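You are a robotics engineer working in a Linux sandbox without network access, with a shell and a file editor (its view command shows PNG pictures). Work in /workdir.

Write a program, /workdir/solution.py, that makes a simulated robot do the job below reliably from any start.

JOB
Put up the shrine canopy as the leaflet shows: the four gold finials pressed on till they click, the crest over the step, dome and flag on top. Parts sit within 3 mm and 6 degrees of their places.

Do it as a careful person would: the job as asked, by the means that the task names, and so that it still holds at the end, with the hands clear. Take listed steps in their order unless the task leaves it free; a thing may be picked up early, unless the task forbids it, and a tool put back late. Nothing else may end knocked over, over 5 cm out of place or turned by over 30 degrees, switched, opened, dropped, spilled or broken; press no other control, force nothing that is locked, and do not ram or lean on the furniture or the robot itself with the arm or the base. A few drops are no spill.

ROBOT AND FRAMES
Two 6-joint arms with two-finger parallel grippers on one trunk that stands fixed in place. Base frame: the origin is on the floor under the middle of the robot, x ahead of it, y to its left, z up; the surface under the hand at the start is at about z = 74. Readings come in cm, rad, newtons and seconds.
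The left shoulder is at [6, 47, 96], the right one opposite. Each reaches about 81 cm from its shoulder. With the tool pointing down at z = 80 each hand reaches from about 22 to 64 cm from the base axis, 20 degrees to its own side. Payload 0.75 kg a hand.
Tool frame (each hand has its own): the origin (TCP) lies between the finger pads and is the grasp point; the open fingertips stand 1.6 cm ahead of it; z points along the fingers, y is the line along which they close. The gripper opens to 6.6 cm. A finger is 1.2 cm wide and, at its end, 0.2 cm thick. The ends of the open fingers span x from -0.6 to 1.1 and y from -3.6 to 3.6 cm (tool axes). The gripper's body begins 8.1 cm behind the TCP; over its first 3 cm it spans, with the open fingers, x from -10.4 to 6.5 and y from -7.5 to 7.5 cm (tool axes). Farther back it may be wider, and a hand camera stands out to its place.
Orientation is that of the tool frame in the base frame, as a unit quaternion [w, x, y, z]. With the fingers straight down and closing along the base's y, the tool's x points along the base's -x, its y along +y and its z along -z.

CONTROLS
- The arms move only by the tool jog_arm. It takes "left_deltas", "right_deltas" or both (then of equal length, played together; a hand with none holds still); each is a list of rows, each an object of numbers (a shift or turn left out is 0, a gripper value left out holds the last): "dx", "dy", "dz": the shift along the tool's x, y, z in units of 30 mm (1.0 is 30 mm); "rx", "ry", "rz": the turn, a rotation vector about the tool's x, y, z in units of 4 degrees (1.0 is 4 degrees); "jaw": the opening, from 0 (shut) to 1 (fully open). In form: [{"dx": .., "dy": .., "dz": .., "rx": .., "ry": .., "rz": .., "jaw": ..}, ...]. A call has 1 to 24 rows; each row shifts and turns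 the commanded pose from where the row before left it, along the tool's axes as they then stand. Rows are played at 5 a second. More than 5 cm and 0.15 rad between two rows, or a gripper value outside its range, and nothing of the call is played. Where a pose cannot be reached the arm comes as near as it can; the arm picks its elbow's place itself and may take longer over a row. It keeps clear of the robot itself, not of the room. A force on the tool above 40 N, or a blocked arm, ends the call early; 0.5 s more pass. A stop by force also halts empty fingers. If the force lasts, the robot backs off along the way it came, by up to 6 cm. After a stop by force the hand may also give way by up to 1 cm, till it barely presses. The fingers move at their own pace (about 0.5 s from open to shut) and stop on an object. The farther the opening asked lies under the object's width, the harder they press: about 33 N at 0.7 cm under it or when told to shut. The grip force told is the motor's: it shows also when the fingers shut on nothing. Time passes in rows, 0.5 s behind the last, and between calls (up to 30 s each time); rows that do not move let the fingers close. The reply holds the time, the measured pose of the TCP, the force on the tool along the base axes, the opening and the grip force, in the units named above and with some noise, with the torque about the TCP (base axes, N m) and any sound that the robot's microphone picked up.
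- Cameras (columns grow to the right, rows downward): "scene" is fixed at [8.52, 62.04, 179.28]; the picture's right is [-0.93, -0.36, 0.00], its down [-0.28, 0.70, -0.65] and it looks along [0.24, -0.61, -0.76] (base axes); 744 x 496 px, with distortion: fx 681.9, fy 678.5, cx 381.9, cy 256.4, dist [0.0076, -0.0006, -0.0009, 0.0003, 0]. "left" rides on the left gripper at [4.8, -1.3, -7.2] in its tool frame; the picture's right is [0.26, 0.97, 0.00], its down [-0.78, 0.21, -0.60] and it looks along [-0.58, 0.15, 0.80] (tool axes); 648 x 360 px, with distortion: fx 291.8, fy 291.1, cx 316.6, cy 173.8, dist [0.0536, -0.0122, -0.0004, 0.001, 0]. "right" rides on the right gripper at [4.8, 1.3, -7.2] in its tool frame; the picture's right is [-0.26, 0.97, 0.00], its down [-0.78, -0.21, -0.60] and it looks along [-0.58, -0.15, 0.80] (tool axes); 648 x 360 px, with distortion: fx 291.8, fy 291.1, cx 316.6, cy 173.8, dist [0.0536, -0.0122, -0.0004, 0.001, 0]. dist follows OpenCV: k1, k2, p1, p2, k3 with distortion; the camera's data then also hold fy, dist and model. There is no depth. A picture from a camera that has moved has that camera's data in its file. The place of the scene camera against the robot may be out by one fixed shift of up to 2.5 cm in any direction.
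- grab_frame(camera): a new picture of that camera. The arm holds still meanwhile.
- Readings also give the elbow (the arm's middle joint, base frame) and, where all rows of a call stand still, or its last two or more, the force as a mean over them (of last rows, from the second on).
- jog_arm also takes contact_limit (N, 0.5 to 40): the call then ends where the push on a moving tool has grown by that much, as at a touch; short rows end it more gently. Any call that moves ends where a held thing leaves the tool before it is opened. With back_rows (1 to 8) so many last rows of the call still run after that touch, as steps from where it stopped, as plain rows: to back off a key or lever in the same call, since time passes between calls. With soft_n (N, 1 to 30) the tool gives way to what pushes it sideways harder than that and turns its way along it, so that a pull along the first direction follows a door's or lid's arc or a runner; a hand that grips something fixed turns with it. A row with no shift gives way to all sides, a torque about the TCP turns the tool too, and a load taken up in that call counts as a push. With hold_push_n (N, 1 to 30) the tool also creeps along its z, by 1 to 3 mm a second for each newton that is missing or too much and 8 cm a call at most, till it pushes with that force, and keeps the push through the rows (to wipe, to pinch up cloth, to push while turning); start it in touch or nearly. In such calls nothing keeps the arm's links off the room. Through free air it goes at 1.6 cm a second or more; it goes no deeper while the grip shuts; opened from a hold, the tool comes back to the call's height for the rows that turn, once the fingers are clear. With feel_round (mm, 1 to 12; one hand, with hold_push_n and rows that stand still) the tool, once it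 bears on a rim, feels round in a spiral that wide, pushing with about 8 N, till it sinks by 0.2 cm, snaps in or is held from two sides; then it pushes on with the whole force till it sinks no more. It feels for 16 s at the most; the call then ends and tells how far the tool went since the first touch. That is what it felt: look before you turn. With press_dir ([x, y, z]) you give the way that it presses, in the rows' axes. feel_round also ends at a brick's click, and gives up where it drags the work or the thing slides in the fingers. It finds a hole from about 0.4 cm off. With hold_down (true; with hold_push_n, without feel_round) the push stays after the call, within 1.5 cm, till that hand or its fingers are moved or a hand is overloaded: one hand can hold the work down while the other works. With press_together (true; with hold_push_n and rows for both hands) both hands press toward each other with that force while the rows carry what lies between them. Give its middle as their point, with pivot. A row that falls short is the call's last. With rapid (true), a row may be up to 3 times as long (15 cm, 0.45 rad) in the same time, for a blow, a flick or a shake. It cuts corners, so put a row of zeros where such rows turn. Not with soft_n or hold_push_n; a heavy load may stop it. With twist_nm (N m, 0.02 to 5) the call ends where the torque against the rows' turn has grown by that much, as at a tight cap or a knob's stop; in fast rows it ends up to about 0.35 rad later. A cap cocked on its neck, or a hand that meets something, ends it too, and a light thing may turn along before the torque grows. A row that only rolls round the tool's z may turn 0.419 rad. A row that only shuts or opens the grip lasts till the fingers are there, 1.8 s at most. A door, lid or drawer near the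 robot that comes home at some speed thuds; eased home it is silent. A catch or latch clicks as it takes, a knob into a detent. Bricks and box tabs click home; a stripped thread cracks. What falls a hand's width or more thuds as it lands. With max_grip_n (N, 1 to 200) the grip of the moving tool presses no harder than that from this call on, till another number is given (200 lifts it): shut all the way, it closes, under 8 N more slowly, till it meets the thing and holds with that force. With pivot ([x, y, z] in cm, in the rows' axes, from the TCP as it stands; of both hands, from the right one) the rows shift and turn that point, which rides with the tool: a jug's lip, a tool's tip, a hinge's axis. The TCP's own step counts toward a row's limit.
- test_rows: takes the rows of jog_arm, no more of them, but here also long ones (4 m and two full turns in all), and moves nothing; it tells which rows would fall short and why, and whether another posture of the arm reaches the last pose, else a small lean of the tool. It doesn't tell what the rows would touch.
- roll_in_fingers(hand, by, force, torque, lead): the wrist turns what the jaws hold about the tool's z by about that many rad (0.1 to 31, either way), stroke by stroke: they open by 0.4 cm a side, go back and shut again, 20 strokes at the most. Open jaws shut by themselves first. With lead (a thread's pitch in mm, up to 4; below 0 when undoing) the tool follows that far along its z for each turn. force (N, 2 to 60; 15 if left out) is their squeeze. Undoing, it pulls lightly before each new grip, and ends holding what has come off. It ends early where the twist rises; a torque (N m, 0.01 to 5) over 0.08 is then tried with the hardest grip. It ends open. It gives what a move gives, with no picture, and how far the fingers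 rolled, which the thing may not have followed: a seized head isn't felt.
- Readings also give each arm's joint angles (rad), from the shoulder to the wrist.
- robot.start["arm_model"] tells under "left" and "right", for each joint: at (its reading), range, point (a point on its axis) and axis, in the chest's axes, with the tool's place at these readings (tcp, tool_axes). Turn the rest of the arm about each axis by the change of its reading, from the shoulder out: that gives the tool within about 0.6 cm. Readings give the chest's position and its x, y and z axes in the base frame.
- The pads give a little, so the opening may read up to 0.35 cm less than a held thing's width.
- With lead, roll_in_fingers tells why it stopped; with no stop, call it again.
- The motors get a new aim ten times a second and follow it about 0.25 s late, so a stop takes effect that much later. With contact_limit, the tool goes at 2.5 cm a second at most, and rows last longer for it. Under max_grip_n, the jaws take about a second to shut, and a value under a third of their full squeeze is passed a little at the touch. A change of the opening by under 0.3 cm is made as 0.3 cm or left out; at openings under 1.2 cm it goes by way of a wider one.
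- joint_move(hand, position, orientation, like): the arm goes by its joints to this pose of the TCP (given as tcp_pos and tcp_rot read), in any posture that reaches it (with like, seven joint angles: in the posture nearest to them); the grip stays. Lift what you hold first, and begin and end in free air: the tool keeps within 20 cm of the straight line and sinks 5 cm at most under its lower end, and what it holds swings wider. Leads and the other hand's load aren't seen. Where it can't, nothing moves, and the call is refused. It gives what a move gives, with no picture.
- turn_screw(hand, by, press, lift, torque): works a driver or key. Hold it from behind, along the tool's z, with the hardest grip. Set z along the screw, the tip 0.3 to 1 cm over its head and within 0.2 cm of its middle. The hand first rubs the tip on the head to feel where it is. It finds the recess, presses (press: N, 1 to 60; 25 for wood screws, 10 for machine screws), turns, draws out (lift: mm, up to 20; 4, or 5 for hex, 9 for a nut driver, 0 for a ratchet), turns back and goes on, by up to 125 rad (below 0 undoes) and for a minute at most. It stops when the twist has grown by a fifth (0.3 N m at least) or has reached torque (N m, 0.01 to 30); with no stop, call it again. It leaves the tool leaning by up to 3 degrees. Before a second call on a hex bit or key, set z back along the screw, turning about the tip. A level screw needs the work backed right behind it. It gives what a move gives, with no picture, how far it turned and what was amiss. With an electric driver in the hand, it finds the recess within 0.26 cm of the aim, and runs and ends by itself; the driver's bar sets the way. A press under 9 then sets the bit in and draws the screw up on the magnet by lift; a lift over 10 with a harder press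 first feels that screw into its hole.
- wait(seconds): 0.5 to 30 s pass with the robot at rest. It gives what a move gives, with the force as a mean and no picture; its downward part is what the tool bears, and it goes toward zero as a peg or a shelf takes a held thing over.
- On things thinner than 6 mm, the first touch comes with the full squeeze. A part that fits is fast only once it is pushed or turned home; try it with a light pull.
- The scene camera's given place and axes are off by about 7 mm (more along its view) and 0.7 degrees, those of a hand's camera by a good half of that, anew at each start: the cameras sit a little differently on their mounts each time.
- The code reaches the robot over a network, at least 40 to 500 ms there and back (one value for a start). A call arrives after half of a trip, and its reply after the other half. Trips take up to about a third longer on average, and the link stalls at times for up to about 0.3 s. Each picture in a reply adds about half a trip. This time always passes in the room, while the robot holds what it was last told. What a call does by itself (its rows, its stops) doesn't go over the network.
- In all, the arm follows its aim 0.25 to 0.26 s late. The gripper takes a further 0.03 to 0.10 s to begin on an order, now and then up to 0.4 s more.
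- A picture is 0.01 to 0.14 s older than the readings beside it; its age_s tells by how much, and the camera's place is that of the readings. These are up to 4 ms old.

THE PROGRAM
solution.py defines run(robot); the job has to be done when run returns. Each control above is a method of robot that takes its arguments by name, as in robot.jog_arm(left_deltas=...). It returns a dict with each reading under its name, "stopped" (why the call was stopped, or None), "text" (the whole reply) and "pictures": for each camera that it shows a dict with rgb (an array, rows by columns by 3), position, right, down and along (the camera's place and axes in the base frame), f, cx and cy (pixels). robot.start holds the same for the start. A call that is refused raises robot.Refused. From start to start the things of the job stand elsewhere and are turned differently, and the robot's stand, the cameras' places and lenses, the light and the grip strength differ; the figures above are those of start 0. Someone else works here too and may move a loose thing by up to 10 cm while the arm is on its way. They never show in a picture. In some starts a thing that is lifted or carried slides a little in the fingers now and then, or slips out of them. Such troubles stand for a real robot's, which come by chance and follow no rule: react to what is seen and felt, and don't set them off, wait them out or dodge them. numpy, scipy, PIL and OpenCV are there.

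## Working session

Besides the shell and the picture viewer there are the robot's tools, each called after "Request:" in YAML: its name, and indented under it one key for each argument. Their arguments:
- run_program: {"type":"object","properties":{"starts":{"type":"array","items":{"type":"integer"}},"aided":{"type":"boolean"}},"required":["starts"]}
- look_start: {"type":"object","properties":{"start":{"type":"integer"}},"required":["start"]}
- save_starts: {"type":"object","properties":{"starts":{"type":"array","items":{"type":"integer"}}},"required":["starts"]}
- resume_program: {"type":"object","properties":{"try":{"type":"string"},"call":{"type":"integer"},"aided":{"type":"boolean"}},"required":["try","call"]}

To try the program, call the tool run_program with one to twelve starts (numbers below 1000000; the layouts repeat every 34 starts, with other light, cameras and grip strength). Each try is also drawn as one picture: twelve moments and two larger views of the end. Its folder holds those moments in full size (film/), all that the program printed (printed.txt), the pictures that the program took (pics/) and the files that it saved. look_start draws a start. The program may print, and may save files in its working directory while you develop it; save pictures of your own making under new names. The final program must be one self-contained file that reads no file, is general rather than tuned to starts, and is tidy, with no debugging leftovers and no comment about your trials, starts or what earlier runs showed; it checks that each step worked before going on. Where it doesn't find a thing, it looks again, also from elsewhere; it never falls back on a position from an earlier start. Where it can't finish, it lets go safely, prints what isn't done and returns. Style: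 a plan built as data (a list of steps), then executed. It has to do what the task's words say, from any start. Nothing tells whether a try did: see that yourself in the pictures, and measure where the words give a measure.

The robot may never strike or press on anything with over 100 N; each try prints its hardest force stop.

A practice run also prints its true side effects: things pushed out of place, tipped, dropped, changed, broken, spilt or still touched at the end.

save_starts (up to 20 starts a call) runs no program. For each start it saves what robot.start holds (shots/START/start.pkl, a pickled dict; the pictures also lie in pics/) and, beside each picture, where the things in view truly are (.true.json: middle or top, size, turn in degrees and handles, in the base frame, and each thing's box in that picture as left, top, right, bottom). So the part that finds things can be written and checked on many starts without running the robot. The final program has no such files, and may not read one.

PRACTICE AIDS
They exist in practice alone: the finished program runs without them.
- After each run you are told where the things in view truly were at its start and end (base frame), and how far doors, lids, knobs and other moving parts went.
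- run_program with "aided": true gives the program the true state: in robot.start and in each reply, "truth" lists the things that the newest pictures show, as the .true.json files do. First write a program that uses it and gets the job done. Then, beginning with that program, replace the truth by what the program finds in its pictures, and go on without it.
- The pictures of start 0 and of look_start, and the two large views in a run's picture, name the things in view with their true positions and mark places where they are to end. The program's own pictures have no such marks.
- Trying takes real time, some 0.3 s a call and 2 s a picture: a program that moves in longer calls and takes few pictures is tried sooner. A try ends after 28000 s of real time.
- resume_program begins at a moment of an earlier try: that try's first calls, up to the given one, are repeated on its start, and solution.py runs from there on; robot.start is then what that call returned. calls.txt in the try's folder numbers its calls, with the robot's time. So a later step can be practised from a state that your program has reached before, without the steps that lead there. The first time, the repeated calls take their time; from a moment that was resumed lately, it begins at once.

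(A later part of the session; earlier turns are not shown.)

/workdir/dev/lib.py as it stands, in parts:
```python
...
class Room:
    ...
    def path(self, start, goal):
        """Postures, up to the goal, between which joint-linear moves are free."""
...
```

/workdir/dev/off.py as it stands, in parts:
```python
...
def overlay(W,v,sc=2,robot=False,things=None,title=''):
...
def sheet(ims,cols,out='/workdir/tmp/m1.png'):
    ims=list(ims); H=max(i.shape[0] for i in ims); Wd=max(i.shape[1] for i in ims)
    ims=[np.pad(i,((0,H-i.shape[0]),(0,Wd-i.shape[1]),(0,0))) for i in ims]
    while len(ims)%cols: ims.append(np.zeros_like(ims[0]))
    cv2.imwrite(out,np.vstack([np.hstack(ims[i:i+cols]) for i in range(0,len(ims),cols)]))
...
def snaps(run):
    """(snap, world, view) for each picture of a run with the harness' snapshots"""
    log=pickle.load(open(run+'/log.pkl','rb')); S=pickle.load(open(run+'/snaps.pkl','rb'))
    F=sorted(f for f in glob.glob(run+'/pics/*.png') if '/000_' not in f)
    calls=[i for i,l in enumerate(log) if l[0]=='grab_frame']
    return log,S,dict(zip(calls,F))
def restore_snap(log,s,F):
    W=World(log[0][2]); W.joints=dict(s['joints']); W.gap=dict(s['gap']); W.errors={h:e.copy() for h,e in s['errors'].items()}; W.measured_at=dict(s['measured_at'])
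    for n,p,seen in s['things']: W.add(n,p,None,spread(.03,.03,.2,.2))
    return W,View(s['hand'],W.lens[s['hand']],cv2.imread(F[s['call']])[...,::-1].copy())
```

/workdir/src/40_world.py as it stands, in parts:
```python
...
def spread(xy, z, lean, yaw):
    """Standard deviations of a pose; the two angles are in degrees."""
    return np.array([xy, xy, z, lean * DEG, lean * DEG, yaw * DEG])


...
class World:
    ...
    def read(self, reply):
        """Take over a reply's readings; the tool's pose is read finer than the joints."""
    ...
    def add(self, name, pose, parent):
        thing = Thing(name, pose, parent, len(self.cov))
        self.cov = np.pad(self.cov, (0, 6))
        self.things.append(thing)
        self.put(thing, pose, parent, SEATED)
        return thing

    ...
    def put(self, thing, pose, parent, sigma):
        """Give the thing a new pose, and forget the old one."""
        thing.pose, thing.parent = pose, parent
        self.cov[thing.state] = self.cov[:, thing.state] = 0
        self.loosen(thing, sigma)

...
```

Request:
run_program:
  starts: [18]
  aided: true

```text
start 18: the program ran to its end; ended at 268 s after 237 calls; force stops 0; side effects: makhar rail is still touched; picture: runs/020_start18/film.png
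truly, at the start (base frame, cm): canopy plinth middle [43.3, 2.9, 75.4], turned -87.0 degrees; pillar middle [45.9, 40.9, 82.4], turned -87.0 degrees; pillar middle [46.3, 35.3, 82.4], turned -87.0 degrees; pillar middle [46.6, 29.7, 82.4], turned -87.0 degrees; pillar middle [46.9, 24.1, 82.4], turned -87.0 degrees; back screen middle [53.4, 32.9, 80.7], turned -87.0 degrees; side railing middle [38.6, 38.0, 77.2], turned -87.0 degrees; side railing middle [39.3, 26.1, 77.2], turned -87.0 degrees; canopy roof middle [50.1, -27.0, 77.7], turned -87.0 degrees; dome middle [33.7, -11.9, 77.1], turned -87.0 degrees; saffron flag middle [56.1, -9.7, 74.4], turned 81.0 degrees; crest middle [35.9, -34.3, 77.6], turned -87.0 degrees; gold finial middle [31.5, 40.0, 77.7], turned -87.0 degrees; gold finial middle [31.8, 34.4, 77.7], turned -87.0 degrees; gold finial middle [32.1, 28.9, 77.7], turned -87.0 degrees; gold finial middle [32.4, 23.3, 77.7], turned -87.0 degrees
truly, at the end (base frame, cm): canopy plinth middle [32.8, -0.1, 75.4], turned -89.0 degrees; pillar middle [45.9, 40.9, 82.4], turned -87.0 degrees; pillar middle [46.3, 35.3, 82.4], turned -87.0 degrees; pillar middle [46.6, 29.7, 82.4], turned -87.0 degrees; pillar middle [46.9, 24.1, 82.4], turned -87.0 degrees; back screen middle [39.6, 0.1, 81.5], turned -88.0 degrees; side railing middle [33.6, 7.4, 80.6], turned 2.0 degrees; side railing middle [39.3, 26.1, 77.2], turned -87.0 degrees; canopy roof middle [50.1, -27.0, 77.7], turned -87.0 degrees; dome middle [35.3, -19.8, 77.9], turned -98.0 degrees; crest middle [35.9, -34.3, 77.6], turned -87.0 degrees; gold finial middle [31.5, 40.0, 77.7], turned -87.0 degrees; gold finial middle [31.8, 34.4, 77.7], turned -87.0 degrees; gold finial middle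 [32.1, 28.9, 77.7], turned -87.0 degrees; gold finial middle [32.4, 23.3, 77.7], turned -87.0 degrees; pillar board middle [42.4, 32.2, 75.3], turned -87.0 degrees
87) (148, 148)
   tip [0.29 0.04 1.03] doubt [0.02 0.02 0.02] rot [ 0.07 -4.82  0.03] [2.0, -2.2, 3.2] (95, 95) (141, 141)
      steer [ 0.45 -0.01  0.55]
   tip [ 0.28  0.12 -0.44] doubt [0.03 0.02 0.03] rot [ 0.19 -4.9  -0.13] [2.1, -2.4, 4.4] (81, 83) (101, 101)
   tip [-0.06  0.07 -0.99] doubt [0.03 0.03 0.03] rot [ 0.34 -4.84  0.2 ] [6.6, -7.5, 2.9] (66, 68) (88, 88)
   tip [-0.16  0.09 -0.77] doubt [0.03 0.03 0.03] rot [ 0.11 -0.52  0.24] [-11.6, 13.0, -1.8] (58, 61) (88, 88)
   tip [-0.14  0.07 -1.36] doubt [0.03 0.03 0.03] rot [-0.24 -0.54  0.12] [-3.4, 6.1, 1.3] (64, 66) (88, 88)
   seated [-0.08 -0.   -0.06 -0.24 -0.22 -0.04] (73, 79)
== left railing 201 t 228.6 cpu 24
railing left 72 30.0 [-2.95  0.    2.86]
   tip [ 0.17 -0.16  2.37] doubt [0.03 0.02 0.03] rot [ 0.11 -6.83 -0.02] [-0.2, -1.6, 2.2] (61, 80) (137, 146)
   tip [0.4  0.07 1.25] doubt [0.03 0.02 0.03] rot [ 0.03 -7.07 -0.03] [0.1, -2.2, 4.6] (60, 76) (125, 130)
      steer [0.3  0.06 0.82]
   tip [0.43 0.13 0.84] doubt [0.04 0.02 0.04] rot [ 0.03 -7.16  0.04] [-1.3, 0.0, 4.9] (48, 69) (115, 117)
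   tip [0.43 0.13 0.83] doubt [0.04 0.02 0.04] rot [ 0.03 -7.15  0.14] [-0.4, 0.2, 4.9] (50, 69) (113, 116)
REFUSED jog_arm row 1 steps farther than a row can; nothing moved
Traceback (most recent call last):
  File "solution.py", line 1930, in run
    action(R,*args)
    ~~~~~~^^^^^^^^^
  File "solution.py", line 1799, in fit
    self.bring(parts, Place(self.world.named(base), seat, SYMMETRY[name])).done = True
    ~~~~~~~~~~^^^^^^^^^^^^^^^^^^^^^^^^^^^^^^^^^^^^^^^^^^^^^^^^^^^^^^^^^^^^
  File "solution.py", line 1789, in bring
    Seating(self, hand, part, place.base, seat).run()
    ~~~~~~~~~~~~~~~~~~~~~~~~~~~~~~~~~~~~~~~~~~~~~~~^^
  File "solution.py", line 1750, in run
    self.rig.glide(self.hand, shift(0, 0, 2.2) @ self.world.tool(self.hand))
    ~~~~~~~~~~~~~~^^^^^^^^^^^^^^^^^^^^^^^^^^^^^^^^^^^^^^^^^^^^^^^^^^^^^^^^^^
  File "solution.py", line 1207, in glide
    self.play(hand, [pairs[0][0]] + [aim for _, aim in pairs])
    ~~~~~~~~~^^^^^^^^^^^^^^^^^^^^^^^^^^^^^^^^^^^^^^^^^^^^^^^^^
  File "solution.py", line 1192, in play
    self.call("jog_arm", **{f"{hand}_deltas": rows[first:first + 24]}, **options)
    ~~~~~~~~~^^^^^^^^^^^^^^^^^^^^^^^^^^^^^^^^^^^^^^^^^^^^^^^^^^^^^^^^^^^^^^^^^^^^
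  File "solution.py", line 1126, in call
    raise Trouble(f"{control} was refused: {refusal}") from None
<run_path>.Trouble: jog_arm was refused: row 1 steps farther than a row can; nothing moved
cpu 26 s
```

```bash
cd /workdir; head -40 runs/020_start18/printed.txt | cut -c1-220; cat > dev/last.py <<'EOF'
"""last.py run [calls or negative indexes...]: overlays of pictures of a run"""
import sys; sys.path.insert(0,'/workdir/dev')
from off import *
run=glob.glob('/workdir/runs/'+sys.argv[1]+'*')[0]
log,S,F=snaps(run); ims=[]; sc=float(os.environ.get('SC',1.5))
for k in map(int,sys.argv[2:]):
    s=S[k] if k<0 else min(S,key=lambda s:abs(s['call']-k))
    W,v=restore_snap(log,s,F); ims.append(overlay(W,v,sc=sc,robot=bool(os.environ.get('ROBOT')),things=[t for t in W.things if not t.lost],title=str(s['call'])+v.hand))
sheet(ims,int(os.environ.get('COLS',2)))
EOF
python3 - <<'EOF'
s=open('/workdir/dev/off.py').read()
s=s.replace("    for n,p,seen in s['things']: W.add(n,p,None,spread(.03,.03,.2,.2))\n","    for t,(n,p,seen) in zip(W.things,s['things']): W.put(t,p,None,spread(.03,.03,.2,.2))\n")
open('/workdir/dev/off.py','w').write(s)
EOF
ROBOT=1 python3 dev/last.py 020 -2 -1; grep -n '"dx"' /dev/null; tail -3 runs/020_start18/calls.txt | cut -c1-400
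```

```text
== find the parts 0 t 0.0 cpu 0
[('parts tray', array([42.03, 32.51, 73.97]), -86), ('roof tray', array([ 44.99, -27.13,  74.01]), -87), ('plinth', array([43.93,  3.1 , 74.02]), -87), ('dome', array([ 33.53, -11.75,  75.27]), -2), ('flag', array([ 53.7
== get the flag out of the way 73 t 95.1 cpu 14
== get the dome out of the way 73 t 95.1 cpu 15
dome right 20 0.0 [0. 0. 6.]
   tip [ 0.03 -0.24  2.31] doubt [0.02 0.02 0.02] rot [-0.5  -0.07 -0.22] [6.0, 6.3, -3.7] (63, 65) (69, 81)
   tip [ 0.08 -0.03  0.98] doubt [0.02 0.02 0.02] rot [-0.08  0.01 -0.27] [-1.4, -1.3, 1.5] (51, 52) (71, 84)
      steer [0.02 0.06 0.76]
      steer [0.01 0.04 0.51]
   tip [ 0.05 -0.06 -0.53] doubt [0.02 0.02 0.02] rot [-0.13  0.04 -0.55] [1.9, 2.2, 4.6] (50, 53) (53, 60)
   tip [ 0.06 -0.03 -1.13] doubt [0.02 0.02 0.02] rot [ 0.   -0.36 -0.76] [1.2, 0.9, 11.1] (51, 53) (54, 62)
   seated [ 0.06 -0.02  0.09  0.09 -0.56 -0.05] (67, 74)
== draw the plinth within reach 109 t 133.4 cpu 17
   drawn [-0.14  0.65 -0.   -0.04 -0.12  1.92] [-0.02  0.03 -0.1  -0.14 -0.14  0.85] 1.74 (178, 192)
   drawn [-0.22  0.63 -0.01 -0.19  0.06  1.89] [ 0.02  0.03 -0.12  0.24 -0.39  0.89] 1.74 (188, 194)
   drawn [-0.15  0.75 -0.   -0.15 -0.02  2.05] [ 0.05  0.02 -0.15  0.17 -0.28  0.93] 1.74 (180, 180)
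   drawn [-0.14  0.75  0.01 -0.24 -0.03  2.31] [ 0.05  0.02 -0.15  0.13 -0.13  1.  ] 1.74 (124, 131)
   drawn [-0.04  0.81  0.01 -0.31 -0.03  2.26] [ 0.06  0.02 -0.17  0.07 -0.14  1.02] 1.74 (101, 101)
   drawn [-0.04  0.73  0.01 -0.32  0.03  2.17] [ 0.05  0.02 -0.18  0.14 -0.21  1.03] 1.74 (94, 94)
   drawn [-0.09  0.63  0.02 -0.3   0.01  1.96] [ 0.06  0.02 -0.17  0.02 -0.15  0.97] 1.74 (90, 99)
   drawn [-0.08  0.59  0.03 -0.27 -0.02  1.94] [ 0.08  0.02 -0.17  0.1  -0.18  0.99] 1.74 (94, 103)
   drawn [-0.07  0.57  0.02 -0.24  0.01  1.91] [ 0.09  0.02 -0.18  0.2  -0.25  0.92] 1.74 (92, 98)
   drawn [-0.08  0.57  0.03 -0.22 -0.03  1.96] [ 0.09  0.02 -0.18  0.19 -0.24  0.96] 1.74 (99, 105)
== back screen 158 t 182.6 cpu 20
screen left 1 15.0 [0.  0.  8.3]
   tip [-0.22  0.06  2.09] doubt [0.03 0.02 0.03] rot [ 0.06 -3.78  0.18] [0.0, -0.1, 2.8] (87, 87) (148, 148)
   tip [0.29 0.04 1.03] doubt [0.02 0.02 0.02] rot [ 0.07 -4.82  0.03] [2.0, -2.2, 3.2] (95, 95) (141, 141)
      steer [ 0.45 -0.01  0.55]
   tip [ 0.28  0.12 -0.44] doubt [0.03 0.02 0.03] rot [ 0.19 -4.9  -0.13] [2.1, -2.4, 4.4] (81, 83) (101, 101)
   tip [-0.06  0.07 -0.99] doubt [0.03 0.03 0.03] rot [ 0.34 -4.84  0.2 ] [6.6, -7.5, 2.9] (66, 68) (88, 88)
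   tip [-0.16  0.09 -0.77] doubt [0.03 0.03 0.03] rot [ 0.11 -0.52  0.24] [-11.6, 13.0, -1.8] (58, 61) (88, 88)
   tip [-0.14  0.07 -1.36] doubt [0.03 0.03 0.03] rot [-0.24 -0.54  0.12] [-3.4, 6.1, 1.3] (64, 66) (88, 88)
   seated [-0.08 -0.   -0.06 -0.24 -0.22 -0.04] (73, 79)
== left railing 201 t 228.6 cpu 24
railing left 72 30.0 [-2.95  0.    2.86]
   tip [ 0.17 -0.16  2.37] doubt [0.03 0.02 0.03] rot [ 0.11 -6.83 -0.02] [-0.2, -1.6, 2.2] (61, 80) (137, 146)
   tip [0.4  0.07 1.25] doubt [0.03 0.02 0.03] rot [ 0.03 -7.07 -0.03] [0.1, -2.2, 4.6] (60, 76) (125, 130)
      steer [0.3  0.06 0.82]
   tip [0.43 0.13 0.84] doubt [0.04 0.02 0.04] rot [ 0.03 -7.16  0.04] [-1.3, 0.0, 4.9] (48, 69) (115, 117)
   tip [0.43 0.13 0.83] doubt [0.04 0.02 0.04] rot [ 0.03 -7.15  0.14] [-0.4, 0.2, 4.9] (50, 69) (113, 116)
234 267.3 s jog_arm
235 267.4 s grab_frame
236 267.7 s grab_frame
```

View /workdir/tmp/m1.png

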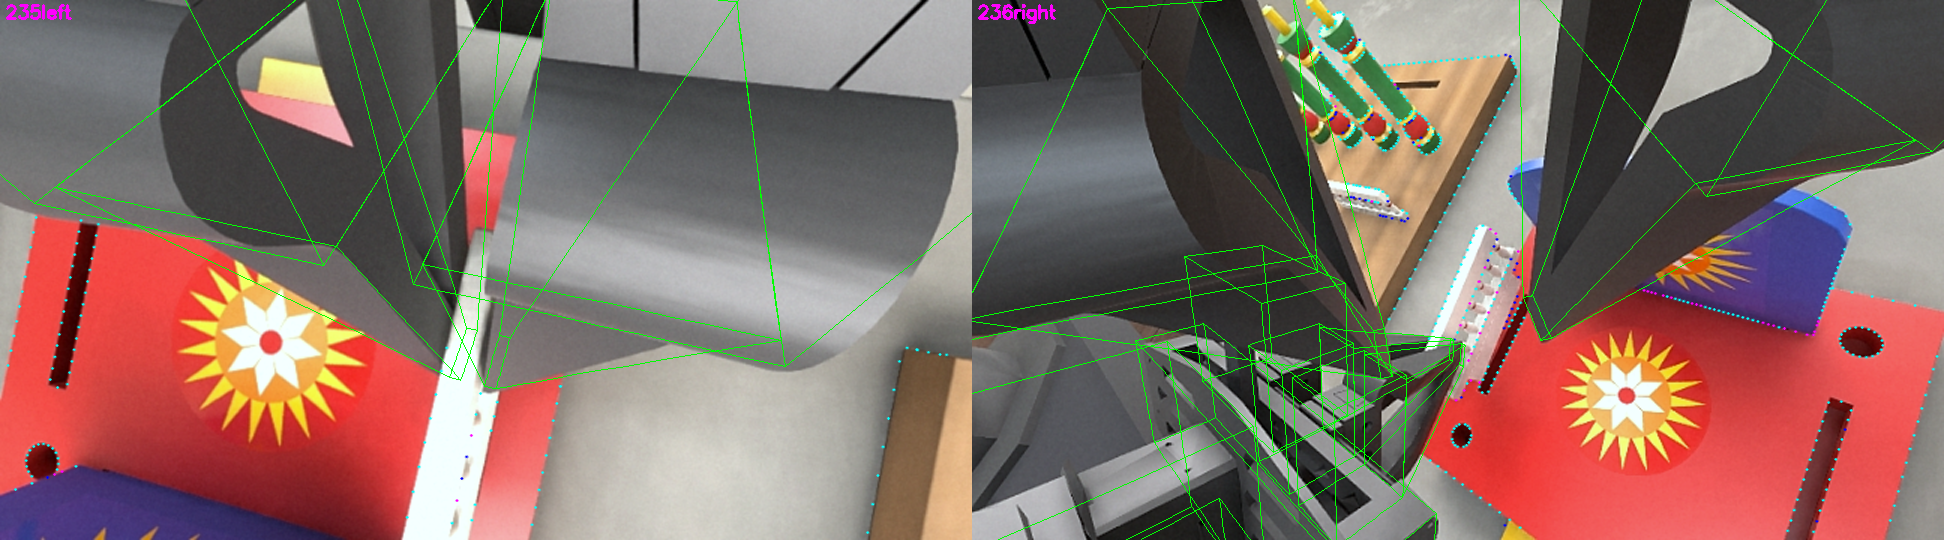

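```bash
cd /workdir; ls; wc -l src/*.py; cat dev/build.sh; cat tmp/go.py; cat dev/spy.py
```

```text
dev
pics
runs
shots
solution.py
src
start0
tmp
   42 src/00_head.py
  119 src/10_maths.py
  185 src/20_shapes.py
  238 src/30_vision.py
  314 src/40_world.py
   80 src/45_finding.py
  107 src/50_room.py
  147 src/60_rig.py
  113 src/65_scout.py
  124 src/70_grasps.py
  180 src/80_handling.py
  111 src/85_seating.py
   72 src/90_job.py
   25 src/95_plan.py
 1857 total
#!/bin/bash
# build.sh [extra files]: concatenates src into lib.py (and, with extras, into solution.py)
cd /workdir; cat src/*.py > dev/lib.py
cat src/*.py "$@" > solution.py
def run(robot):
    r=Spy(robot); first=0; base=0
    res=open('/workdir/tmp/resume.txt').read().split() if robot.start.get('clock',1)>0 else None
    if res:
        r.start=pickle.load(open('/workdir/runs/%s/start.pkl'%res[0],'rb')); r.log=[('start',{},r.start)]; base=int(res[1])
    pickle.dump(r.start,open('start.pkl','wb'))
    R=Builder(r); W=R.world; record(r,W)
    if res: first=undump(R,'/workdir/runs/%s/state_%s.pkl'%tuple(res[:2]))
    try:
        for k,(text,action,args) in list(enumerate(PLAN))[first:]:
            n=base+len(r.log)-1; dump(R,'state_%d.pkl'%n,k); print('==',text,n,'t',r.last.get('clock'),'cpu %.0f'%time.process_time())
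            action(R,*args)
            if k==0: print([(n,W.named(n).pose[:3,3],round(np.degrees(heading(W.named(n).pose[:,0])))) for n in KIT])
            if res and len(res)>2 and k>=int(res[2]): break
    except Exception: traceback.print_exc()
    finally: finish(r)


# ---- development harness (never part of the final program)
import pickle, time, os, traceback
np.set_printoptions(precision=2, suppress=True, linewidth=200)
class Spy:
    def __init__(s, robot):
        s.r = robot; s.start = robot.start; s.Refused = robot.Refused; s.log = [('start', {}, robot.start)]; s.last = robot.start
    def __getattr__(s, name):
        def call(**k):
            try: rep = getattr(s.r, name)(**k)
            except s.Refused as e:
                s.log.append((name, k, {'refused': str(e)})); print('REFUSED', name, e); raise
            slim = dict(rep); slim['pictures'] = {c: {a: b for a, b in p.items() if a != 'rgb'} for c, p in rep.get('pictures', {}).items()}
            s.log.append((name, k, slim))
            if 'clock' in rep: s.last = rep
            return rep
        return call
    def save(s): pickle.dump(s.log, open('log.pkl', 'wb'))
def tail(rep): return ' | '.join(l for l in rep['text'].split('\n') if not l.startswith(('left_', 'right_', 'chest', 'clock')))
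def add_truth(W,truth,sig=1.):
    t={}
    for x in truth: t.setdefault(x['name'],x)
    P=lambda x,dy,z:shift(x['centre'][0],x['centre'][1],z)@turn(2,x['yaw']*DEG)@shift(0,dy,0)
    s=spread(.3*sig,.03,.1,1.*sig); put=lambda n,p,s=s:W.put(W.named(n),p,None,s)
    put('plinth',P(t['canopy plinth'],.9,74)); put('parts tray',P(t['back screen'],-11,74)); put('roof tray',P(t['canopy roof'],-5,74))
    d=t.get('dome')
    if d and d['tilt']<5: put('dome',P(d,0,d['foot_top_z'][0]+1.2))
    d=t.get('saffron flag')
    if d and d['tilt']>80: put('flag',P(d,0,d['centre'][2]+.08)@turn(0,d['tilt']*DEG)@shift(-1.35,0,-2.05),spread(.4,.1,5,5))
def cal18(W):
    W.errors['left'][0]=np.radians([-.2,.5,-.5,-.4,2.2,-2.9]); W.errors['right'][0]=np.radians([.4,.6,-1.1,-1.3,1.5,2.2])
    W.errors['left'][1]=np.r_[-.36,.3,.45,np.radians([-.28,-.05,.17])]; W.errors['right'][1]=np.r_[-.02,-.2,-.44,np.radians([-.22,-.31,-.12])]
    for k in(0,18): W.cov[k:k+12,k:k+12]*=.05
def true_of(r,*names):
    rep=r.grab_frame(camera='scene')
    return [(t['name'][-6:],t['centre'],t['yaw'],t['tilt']) for t in rep['truth'] if t['name'] in names]
def record(r, W):
    """keep a snapshot of the model after each picture, for overlays"""
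    r.snaps = []; update = W.update
    def wrapped(view, *a, **k):
        out = update(view, *a, **k)
        n = sum(1 for l in r.log if l[0] == 'grab_frame')
        r.snaps.append(dict(call=len(r.log) - 1, hand=view.hand, joints=dict(W.joints), gap=dict(W.gap), errors={h: e.copy() for h, e in W.errors.items()}, measured_at=dict(W.measured_at),
                            things=[(t.name, W.pose(t), t.seen) for t in W.things]))
        return out
    W.update = wrapped
def finish(r):
    r.save(); pickle.dump(getattr(r, 'snaps', []), open('snaps.pkl', 'wb')); print('cpu %.0f s' % time.process_time())
LOG=[]
def log(*a): print(*a)
def dump(R,path,step):
    W=R.world; ix=lambda p:W.things.index(p) if isinstance(p,Thing) else p
    pickle.dump(dict(step=step,joints=W.joints,gap=W.gap,errors=W.errors,measured_at=W.measured_at,cov=W.cov,mounts={h:W.lens[h].mount for h in HANDS},things=[(t.pose,ix(t.parent),t.done) for t in W.things],
        rig={k:v for k,v in R.__dict__.items() if k in('aim','backdrop','visited','width')}),open(path,'wb'))
def undump(R,path):
    d=pickle.load(open(path,'rb')); W=R.world
    for k in('joints','gap','errors','measured_at','cov'): setattr(W,k,d[k])
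    for h in HANDS: W.lens[h].mount=d['mounts'][h]
    for t,(p,par,done) in zip(W.things,d['things']): t.pose,t.parent,t.done=p,W.things[par] if isinstance(par,int) else par,done
    R.__dict__.update(d['rig']); return d['step']
```

```bash
cd /workdir; cat src/00_head.py src/10_maths.py src/20_shapes.py
```

```text
"""Put up the shrine canopy with two arms and their hand cameras.

The program keeps a model of the table: every part as a few convex pieces, and a
Kalman filter over their poses and the errors of both arms, fed by the edges in each
picture. Grasps, hand-overs and paths are planned in that model. The job itself is the
list PLAN at the end of the file. Lengths are in cm, angles in rad unless noted.
"""
from contextlib import suppress
from dataclasses import astuple, dataclass
from functools import cache
from itertools import product

import cv2
import numpy as np
from numpy.linalg import inv, norm
from scipy.sparse.csgraph import dijkstra
from scipy.spatial.transform import Rotation

cv2.setNumThreads(1)
RNG = np.random.default_rng(0)
DEG = np.pi / 180
TABLE = 74.0
HANDS = ("left", "right")
OTHER = {"left": "right", "right": "left"}


class Trouble(Exception):
    """A step did not go as planned; it may be tried again."""


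class NoWay(Trouble):
    """No grasp or path was found; nothing has moved."""


class Astray(Trouble):
    """A thing is not where the model has it."""

    def __init__(self, thing):
        super().__init__(f"the {thing.name} is not where it was")
        self.thing = thing


# ---------------------------------------------------------------- poses and kinematics

def turn(axis, angle):
    """Pose(s) turned about a coordinate axis (0, 1, 2 for x, y, z)."""
    angle = np.asarray(angle, float)
    i, j = (axis + 1) % 3, (axis + 2) % 3
    pose = np.tile(np.eye(4), angle.shape + (1, 1))
    pose[..., i, i] = pose[..., j, j] = np.cos(angle)
    pose[..., j, i] = np.sin(angle)
    pose[..., i, j] = -np.sin(angle)
    return pose


def shift(x, y=None, z=None):
    """Pose(s) shifted by a vector, or by three coordinates."""
    vector = np.asarray(x, float) if y is None else np.stack(np.broadcast_arrays(x, y, z), -1)
    pose = np.tile(np.eye(4), vector.shape[:-1] + (1, 1))
    pose[..., :3, 3] = vector
    return pose


def from_twist(twist):
    pose = shift(twist[:3])
    pose[:3, :3] = Rotation.from_rotvec(twist[3:]).as_matrix()
    return pose


def to_twist(pose):
    return np.r_[pose[:3, 3], Rotation.from_matrix(pose[:3, :3]).as_rotvec()]


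def apply(pose, points):
    """Points (n, 3) moved by a pose, or by each of a stack of poses."""
    return np.asarray(points) @ pose[..., :3, :3].swapaxes(-1, -2) + pose[..., None, :3, 3]


def adjoint(pose):
    """Maps a twist in the pose's own frame to the same twist in the outer frame."""
    rot, out = pose[:3, :3], np.zeros((6, 6))
    out[:3, :3] = out[3:, 3:] = rot
    out[:3, 3:] = np.cross(pose[:3, 3], rot.T).T
    return out


def unit(vector):
    return vector / (norm(vector, axis=-1, keepdims=True) + 1e-12)


def wrap(angle):
    return (angle + np.pi) % (2 * np.pi) - np.pi


def heading(vector):
    return np.arctan2(vector[..., 1], vector[..., 0])


def lean_of(pose):
    return np.arccos(np.clip(pose[..., 2, 2], -1, 1))


def between(start, goal, share):
    """The pose a share of the way from one to another."""
    return start @ from_twist(share * to_twist(inv(start) @ goal))


def apart_by(start, goal):
    """How far the rim of a board moves between two poses."""
    twist = to_twist(inv(start) @ goal)
    return norm(twist[:2]) + 10 * abs(twist[5])


SHOULDER = {"left": np.array([6.0, 47.0, 96.0]), "right": np.array([6.0, -47.0, 96.0])}
MIRROR = {"left": np.array([-1, 1, 1, -1, 1, -1]), "right": np.ones(6)}
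JOINT_AXES = (2, 1, 1, 2, 1, 2)
UPPER_ARM, FOREARM, HAND_LENGTH = np.array([5.955, 0.0, 30.0]), 30.0, 19.974
JOINT_LOW = np.array([-3.05, -1.81, 0.2, -3.05, -1.83, -3.05])
JOINT_HIGH = np.array([3.05, 1.22, 3.1, 3.05, 2.19, 3.05])


def links(hand, joints):
    """Frames of the six joints, and last that of the tool, for joint angles (..., 6)."""
    joints = np.asarray(joints) * MIRROR[hand]
    steps = (SHOULDER[hand], (0, 0, 0), UPPER_ARM, (0, 0, FOREARM), (0, 0, 0), (0, 0, 0))
    frames, frame = [], np.eye(4)
    for k, (step, axis) in enumerate(zip(steps, JOINT_AXES)):
        frame = frame @ shift(step) @ turn(axis, joints[..., k])
        frames.append(frame)
    return frames + [frame @ shift(0, 0, HAND_LENGTH)]


def forward(hand, joints):
    return links(hand, joints)[-1]


def jacobian(hand, joints):
    """Twist of the tool, in its own frame, for each joint's turn."""
    frames = links(hand, joints)
    back = inv(frames[-1])
    columns = [adjoint(back @ frame)[:, 3 + axis] for frame, axis in zip(frames, JOINT_AXES)]
    return np.array(columns).T * MIRROR[hand]


def inverse(hand, tool, flip=False):
    """Joint angles (elbow up) for tool poses, and the reach that is left to the wrist."""
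    wrist = tool[..., :3, 3] - HAND_LENGTH * tool[..., :3, 2] - SHOULDER[hand]
    upper, crook = norm(UPPER_ARM), np.arctan2(UPPER_ARM[0], UPPER_ARM[2])
    span = norm(wrist, axis=-1)
    bend = np.arccos(np.clip((span ** 2 - upper ** 2 - FOREARM ** 2) / (2 * upper * FOREARM), -1, 1))
    waist = heading(wrist)
    pitch = (np.arctan2(norm(wrist[..., :2], axis=-1), wrist[..., 2]) - crook
             - np.arctan2(FOREARM * np.sin(bend), upper + FOREARM * np.cos(bend)))
    rest = turn(1, -pitch - bend - crook) @ turn(2, -waist) @ tool
    roll, nod = heading(rest[..., :3, 2]), lean_of(rest)
    spin = np.arctan2(rest[..., 2, 1], -rest[..., 2, 0])
    half = np.where(flip, np.pi, 0.0)
    joints = [waist, pitch, bend + crook, wrap(roll + half), np.where(flip, -nod, nod), wrap(spin + half)]
    return np.stack(joints, -1) * MIRROR[hand], upper + FOREARM - span


# ---------------------------------------------------------------- shapes of the things

ANY, RED, ORANGE, YELLOW, GREEN, BLUE, WOOD, WHITE, DARK, ROBOT, GLARE = range(11)
SIDES = 20


@dataclass
class Piece:
    """A convex piece between two polygons.

    Its kind tells which edges show: all ("flat"), rims and outline ("round"), only the
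    upper polygon ("print", which has no bulk) or none ("blank").
    """
    lower: np.ndarray
    upper: np.ndarray
    colour: int
    kind: str = "flat"

    def hull(self):
        """The two polygons, with a cone widened to a cylinder."""
        if self.kind != "round":
            return self.lower, self.upper
        radius = max(self.lower[0, 0], self.upper[0, 0])
        return ring(radius, self.lower[0, 2]), ring(radius, self.upper[0, 2])


def ring(radius, z, x=0.0, y=0.0):
    angle = np.arange(SIDES) * 2 * np.pi / SIDES
    return np.c_[x + 1.005 * radius * np.cos(angle), y + 1.005 * radius * np.sin(angle), np.full(SIDES, z)]


def square(x0, x1, y0, y1, z):
    return np.array([(x0, y0, z), (x1, y0, z), (x1, y1, z), (x0, y1, z)], float)


def box(x0, x1, y0, y1, z0, z1, colour, kind="flat"):
    return [Piece(square(x0, x1, y0, y1, z0), square(x0, x1, y0, y1, z1), colour, kind)]


def lathe(start, *steps):
    """Turned body from a start (radius, z) and steps (radius, z, colour)."""
    points = [start] + [step[:2] for step in steps]
    return [Piece(ring(*a), ring(*b), step[2], "round")
            for a, b, step in zip(points, points[1:], steps) if b[1] > a[1]]


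def plate(outline, colour, half=0.3, kind="flat"):
    """Upright plate with a convex outline of (x, z) points."""
    faces = [np.array([(x, y, z) for x, z in outline], float) for y in (half, -half)]
    return [Piece(*faces, colour, kind)]


def mirrored(half):
    return list(half) + [(-x, z) for x, z in reversed(half) if x]


def spot(x, y, z, radius, colour=DARK):
    return [Piece(ring(radius, z, x, y), ring(radius, z + 0.004, x, y), colour, "print")]


def slot(x, y, z, length, width):
    return box(x - length / 2, x + length / 2, y - width / 2, y + width / 2, z, z + 0.004, DARK, "print")


def moved(pieces, pose):
    return [Piece(apply(pose, p.lower), apply(pose, p.upper), p.colour, p.kind) for p in pieces]


def planes_of(a, b):
    """Outward normals and offsets of the sides, then of the two ends, padded to one length."""
    caps = [np.cross(c, np.roll(c, -1, 0)).sum(0) for c in (a, b)]
    normals = unit(np.vstack([np.cross(np.roll(a + b, -1, 0) - a - b, b - a), caps]))
    anchors = np.vstack([a, a[0], b[0]])
    normals *= np.sign(((anchors - (a + b).mean(0) / 2) * normals).sum(1))[:, None]
    return np.c_[normals, (normals * anchors).sum(1)][np.minimum(np.arange(SIDES + 2), len(a) + 1)]


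def ball_round(points):
    middle = (points.min(0) + points.max(0)) / 2
    return np.r_[middle, norm(points - middle, axis=1).max()]


class Shape:
    """Pieces made ready for ray casts, distance tests and edge tracking."""

    def __init__(self, pieces):
        self.pieces = pieces
        self.corners = np.vstack([np.vstack([p.lower, p.upper]) for p in pieces])
        self.colours = np.array([p.colour for p in pieces])
        self.solid = np.array([p.kind != "print" for p in pieces])
        self.planes = np.array([planes_of(p.lower, p.upper) for p in pieces])
        self.hulls = np.array([planes_of(*p.hull()) for p in pieces])
        self.balls = np.array([ball_round(np.vstack(p.hull())) for p in pieces])
        marks = [np.zeros((0, 9))]
        for k, piece in enumerate(pieces):
            a, b, n = piece.lower, piece.upper, len(piece.lower)
            along_a, along_b = np.roll(a, -1, 0) - a, np.roll(b, -1, 0) - b
            edges = [(b[i], along_b[i], i, n + 1, 0) for i in range(n) if piece.kind != "blank"]
            if piece.kind in ("flat", "round"):
                edges += [(a[i], along_a[i], i, n, 0) for i in range(n)]
                edges += [(a[i], b[i] - a[i], i, (i - 1) % n, piece.kind == "round") for i in range(n)]
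            for start, along, one, two, smooth in edges:
                count = int(np.clip(norm(along) / 0.4, 1, 30))
                points = start + np.outer((np.arange(count) + 0.5) / count, along)
                rest = [*unit(along), k * (SIDES + 2) + one, k * (SIDES + 2) + two, smooth]
                marks.append(np.c_[points, np.tile(rest, (count, 1))])
        marks = np.vstack(marks)
        self.points, self.tangents = marks[:, :3], marks[:, 3:6]
        self.faces, self.smooth = marks[:, 6:8].astype(int), marks[:, 8] > 0
        self.middle, self.radius = ball_round(self.corners)[:3], ball_round(self.corners)[3]


# Parts have their origin where they seat, x to the right, y to the back and z up.
CORNERS = [(-7.4, 5.9), (7.4, 5.9), (-7.4, -5.9), (7.4, -5.9)]
TRAY_TOP, PLINTH_TOP, PILLAR_TOP, ROOF_TOP, HUB_TOP, DOME_TOP = 2.0, 2.8, 12.2, 1.0, 3.4, 5.0
UPRIGHT = turn(0, 90 * DEG)
TRAY_HOLES = {"dome": (-8, -9.5), "flag": (-2, -9.5)}

SHAPES = {name: Shape(pieces) for name, pieces in {
    "plinth": box(-9.5, 9.5, -8, 8, 0, PLINTH_TOP - 0.01, ANY)
    + box(-9.5, 9.5, -8, 8, PLINTH_TOP - 0.01, PLINTH_TOP, RED)
    + box(-3.5, 3.5, -9.8, -8, 0, 1.4, YELLOW)
    + [p for x, y in CORNERS for p in spot(x, y, PLINTH_TOP, 0.64)]
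    + slot(0, 5.9, PLINTH_TOP, 10.08, 0.68)
    + slot(-7.4, 0, PLINTH_TOP, 0.68, 6.48) + slot(7.4, 0, PLINTH_TOP, 0.68, 6.48)
    + [Piece(ring(3.2, PLINTH_TOP), ring(3.2, PLINTH_TOP + 0.004), ANY, "blank")],
    "roof": box(-9.5, 9.5, -8, 8, 0, ROOF_TOP - 0.01, ANY)
    + box(-9.5, 9.5, -8, 8, ROOF_TOP - 0.01, ROOF_TOP, RED)
    + lathe((3.4, ROOF_TOP), (3.4, 1.13, GREEN), (2.6, 1.52, GREEN), (2.6, HUB_TOP, YELLOW))
    + [p for x, y in CORNERS for p in spot(x, y, ROOF_TOP, 0.44)]
    + slot(0, -6.8, ROOF_TOP, 4.08, 0.68) + spot(0, 0, HUB_TOP, 0.84),
    "screen": plate(mirrored([(6, 0)] + [(6 * np.cos(a), 8.2 + 2.6 * np.sin(a))
                                         for a in np.arange(5) * 18 * DEG] + [(0, 10.8)]), BLUE)
    + plate(mirrored([(5, -1.4), (5, 0)]), BLUE)
    + [Piece(*(apply(shift(0, y, 5.4) @ UPRIGHT, ring(3.9, 0)) for y in (-0.3, -0.304)), ANY, "blank")]
    + moved(spot(0, 0, 0.305, 0.48, RED), shift(0, 0, 5.4) @ UPRIGHT),
    "railing": plate(mirrored([(4.4, 2.66), (4.4, 3.8)]), WHITE) + plate(mirrored([(4.4, 0), (4.4, 0.74)]), WHITE)
    + plate(mirrored([(3.2, -1.4), (3.2, 0)]), WHITE) + plate(mirrored([(4.15, 0.74), (4.15, 2.66)]), ANY, 0.25, "blank"),
    "crest": plate(mirrored([(4.2, 0), (4.2, 1.0), (3.2, 2.0), (2.2, 2.1)]), YELLOW)
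    + plate(mirrored([(2.2, 2.1), (1.3, 3.3), (0, 4.2)]), YELLOW) + plate(mirrored([(2, -1), (2, 0)]), YELLOW),
    "pillar": lathe((0.45, -1.4), (0.6, -1.25, GREEN), (0.6, 0, GREEN), (1.1, 0, GREEN), (1.1, 1.15, GREEN),
                    (0.8, 1.5, YELLOW), (1.04, 1.8, YELLOW), (1.08, 2.25, RED), (0.78, 3.45, RED),
                    (0.97, 3.68, YELLOW), (0.83, 3.98, YELLOW), (0.83, 9.78, GREEN), (0.99, 10.05, YELLOW),
                    (0.76, 10.4, YELLOW), (0.95, 11.0, RED), (1.1, 11.4, GREEN), (1.1, PILLAR_TOP, GREEN),
                    (0.4, PILLAR_TOP, YELLOW), (0.4, 14.0, YELLOW), (0.2, 14.2, YELLOW)),
    "finial": lathe((0.97, 0), *[(r, z, YELLOW) for r, z in (
        (0.97, 0.2), (0.8, 0.42), (1.05, 1.0), (1.05, 1.72), (0.47, 2.3), (0.66, 2.5), (0.03, 3.42))]),
    "dome": lathe((0.65, -1.2), (0.8, -1.05, YELLOW), (0.8, 0, YELLOW), (2.25, 0, YELLOW), (2.25, 0.28, YELLOW),
                  (2.64, 0.9, WHITE), (2.78, 1.7, WHITE), (2.57, 2.6, WHITE), (1.99, 3.4, WHITE), (1.19, 4.0, WHITE),
                  (0.75, 4.4, YELLOW), (0.9, 4.75, YELLOW), (0.8, DOME_TOP, YELLOW)) + spot(0, 0, DOME_TOP, 0.29),
    "flag": lathe((0.15, -1.4), (0.25, -1.3, YELLOW), (0.25, 0, YELLOW), (0.64, 0, ORANGE), (0.64, 1.3, ORANGE),
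                  (0.25, 1.6, ORANGE), (0.25, 5.5, YELLOW))
    + plate([(0.2, 2.7), (3.35, 2.45), (1.85, 3.65), (0.2, 3.9)], ORANGE, 0.06)
    + plate([(0.2, 3.9), (1.85, 3.65), (2.85, 3.95), (0.2, 5.45)], ORANGE, 0.06),
    "parts tray": box(-12, 12, -14, 14, 0, TRAY_TOP, WOOD),
    "roof tray": box(-12, 12, -14, 14, 0, TRAY_TOP, WOOD)
    + spot(*TRAY_HOLES["dome"], TRAY_TOP, 0.84) + spot(*TRAY_HOLES["flag"], TRAY_TOP, 0.29),
}.items()}

TURNED = ("pillar", "finial", "dome")

# The things that stand loose on the table, and where the other parts come in the two trays.
KIT = {
    "parts tray": [("screen", 0, 11)] + [("railing", x, -3.5) for x in (-6, 6)]
    + [(name, x, y) for name, y in (("pillar", 4), ("finial", -10.5)) for x in (-8.4, -2.8, 2.8, 8.4)],
    "roof tray": [("roof", 0, 5), ("crest", 6.6, -9.5)],
    "plinth": [], "dome": [], "flag": [],
}
BOARDS = ("parts tray", "roof tray", "plinth")

# Room to keep clear of: the leaning leaflet, the finished shrine, and the table before it is known.
BACKDROP = Shape(moved(box(0, 10, -90, 90, 0, 34, ANY, "blank"), turn(1, 28 * DEG)))
SHRINE = Shape(box(-9.5, 9.5, -9.8, 8, 0, 20, ANY, "blank"))
UNKNOWN = Shape(box(20, 80, -80, 60, TABLE, TABLE + 17, ANY, "blank"))

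# The gripper in the tool frame; the finger is the one at +y, with the jaws shut.
FINGER = ([Piece(square(-0.6, 0.65, 0, 0.25, 1.6), square(-3.1, 2.3, 0.1, 2.65, -4.5), ROBOT, "blank")]
          + box(-3.1, 2.5, 0.1, 2.65, -7.5, -4.5, ROBOT, "blank"))
FINGERS = [Shape(FINGER), Shape(moved(FINGER, np.diag([1.0, -1.0, 1.0, 1.0])))]
PALM = Shape([p for sides in ((-3.3, 1.8, -7.5, 7.5, -10, -7.5), (-10.4, -3.3, -2.3, 2.3, -14, -9.3),
                              (-3.8, 3.4, -3.2, 3.2, -23, -10), (1.8, 6.5, -2.6, 2.6, -9.3, -6.8))
              for p in box(*sides, ROBOT, "blank")])
ARM = Shape(box(-2.6, 2.6, -2.6, 2.6, -FOREARM, 0, ROBOT, "blank"))
```

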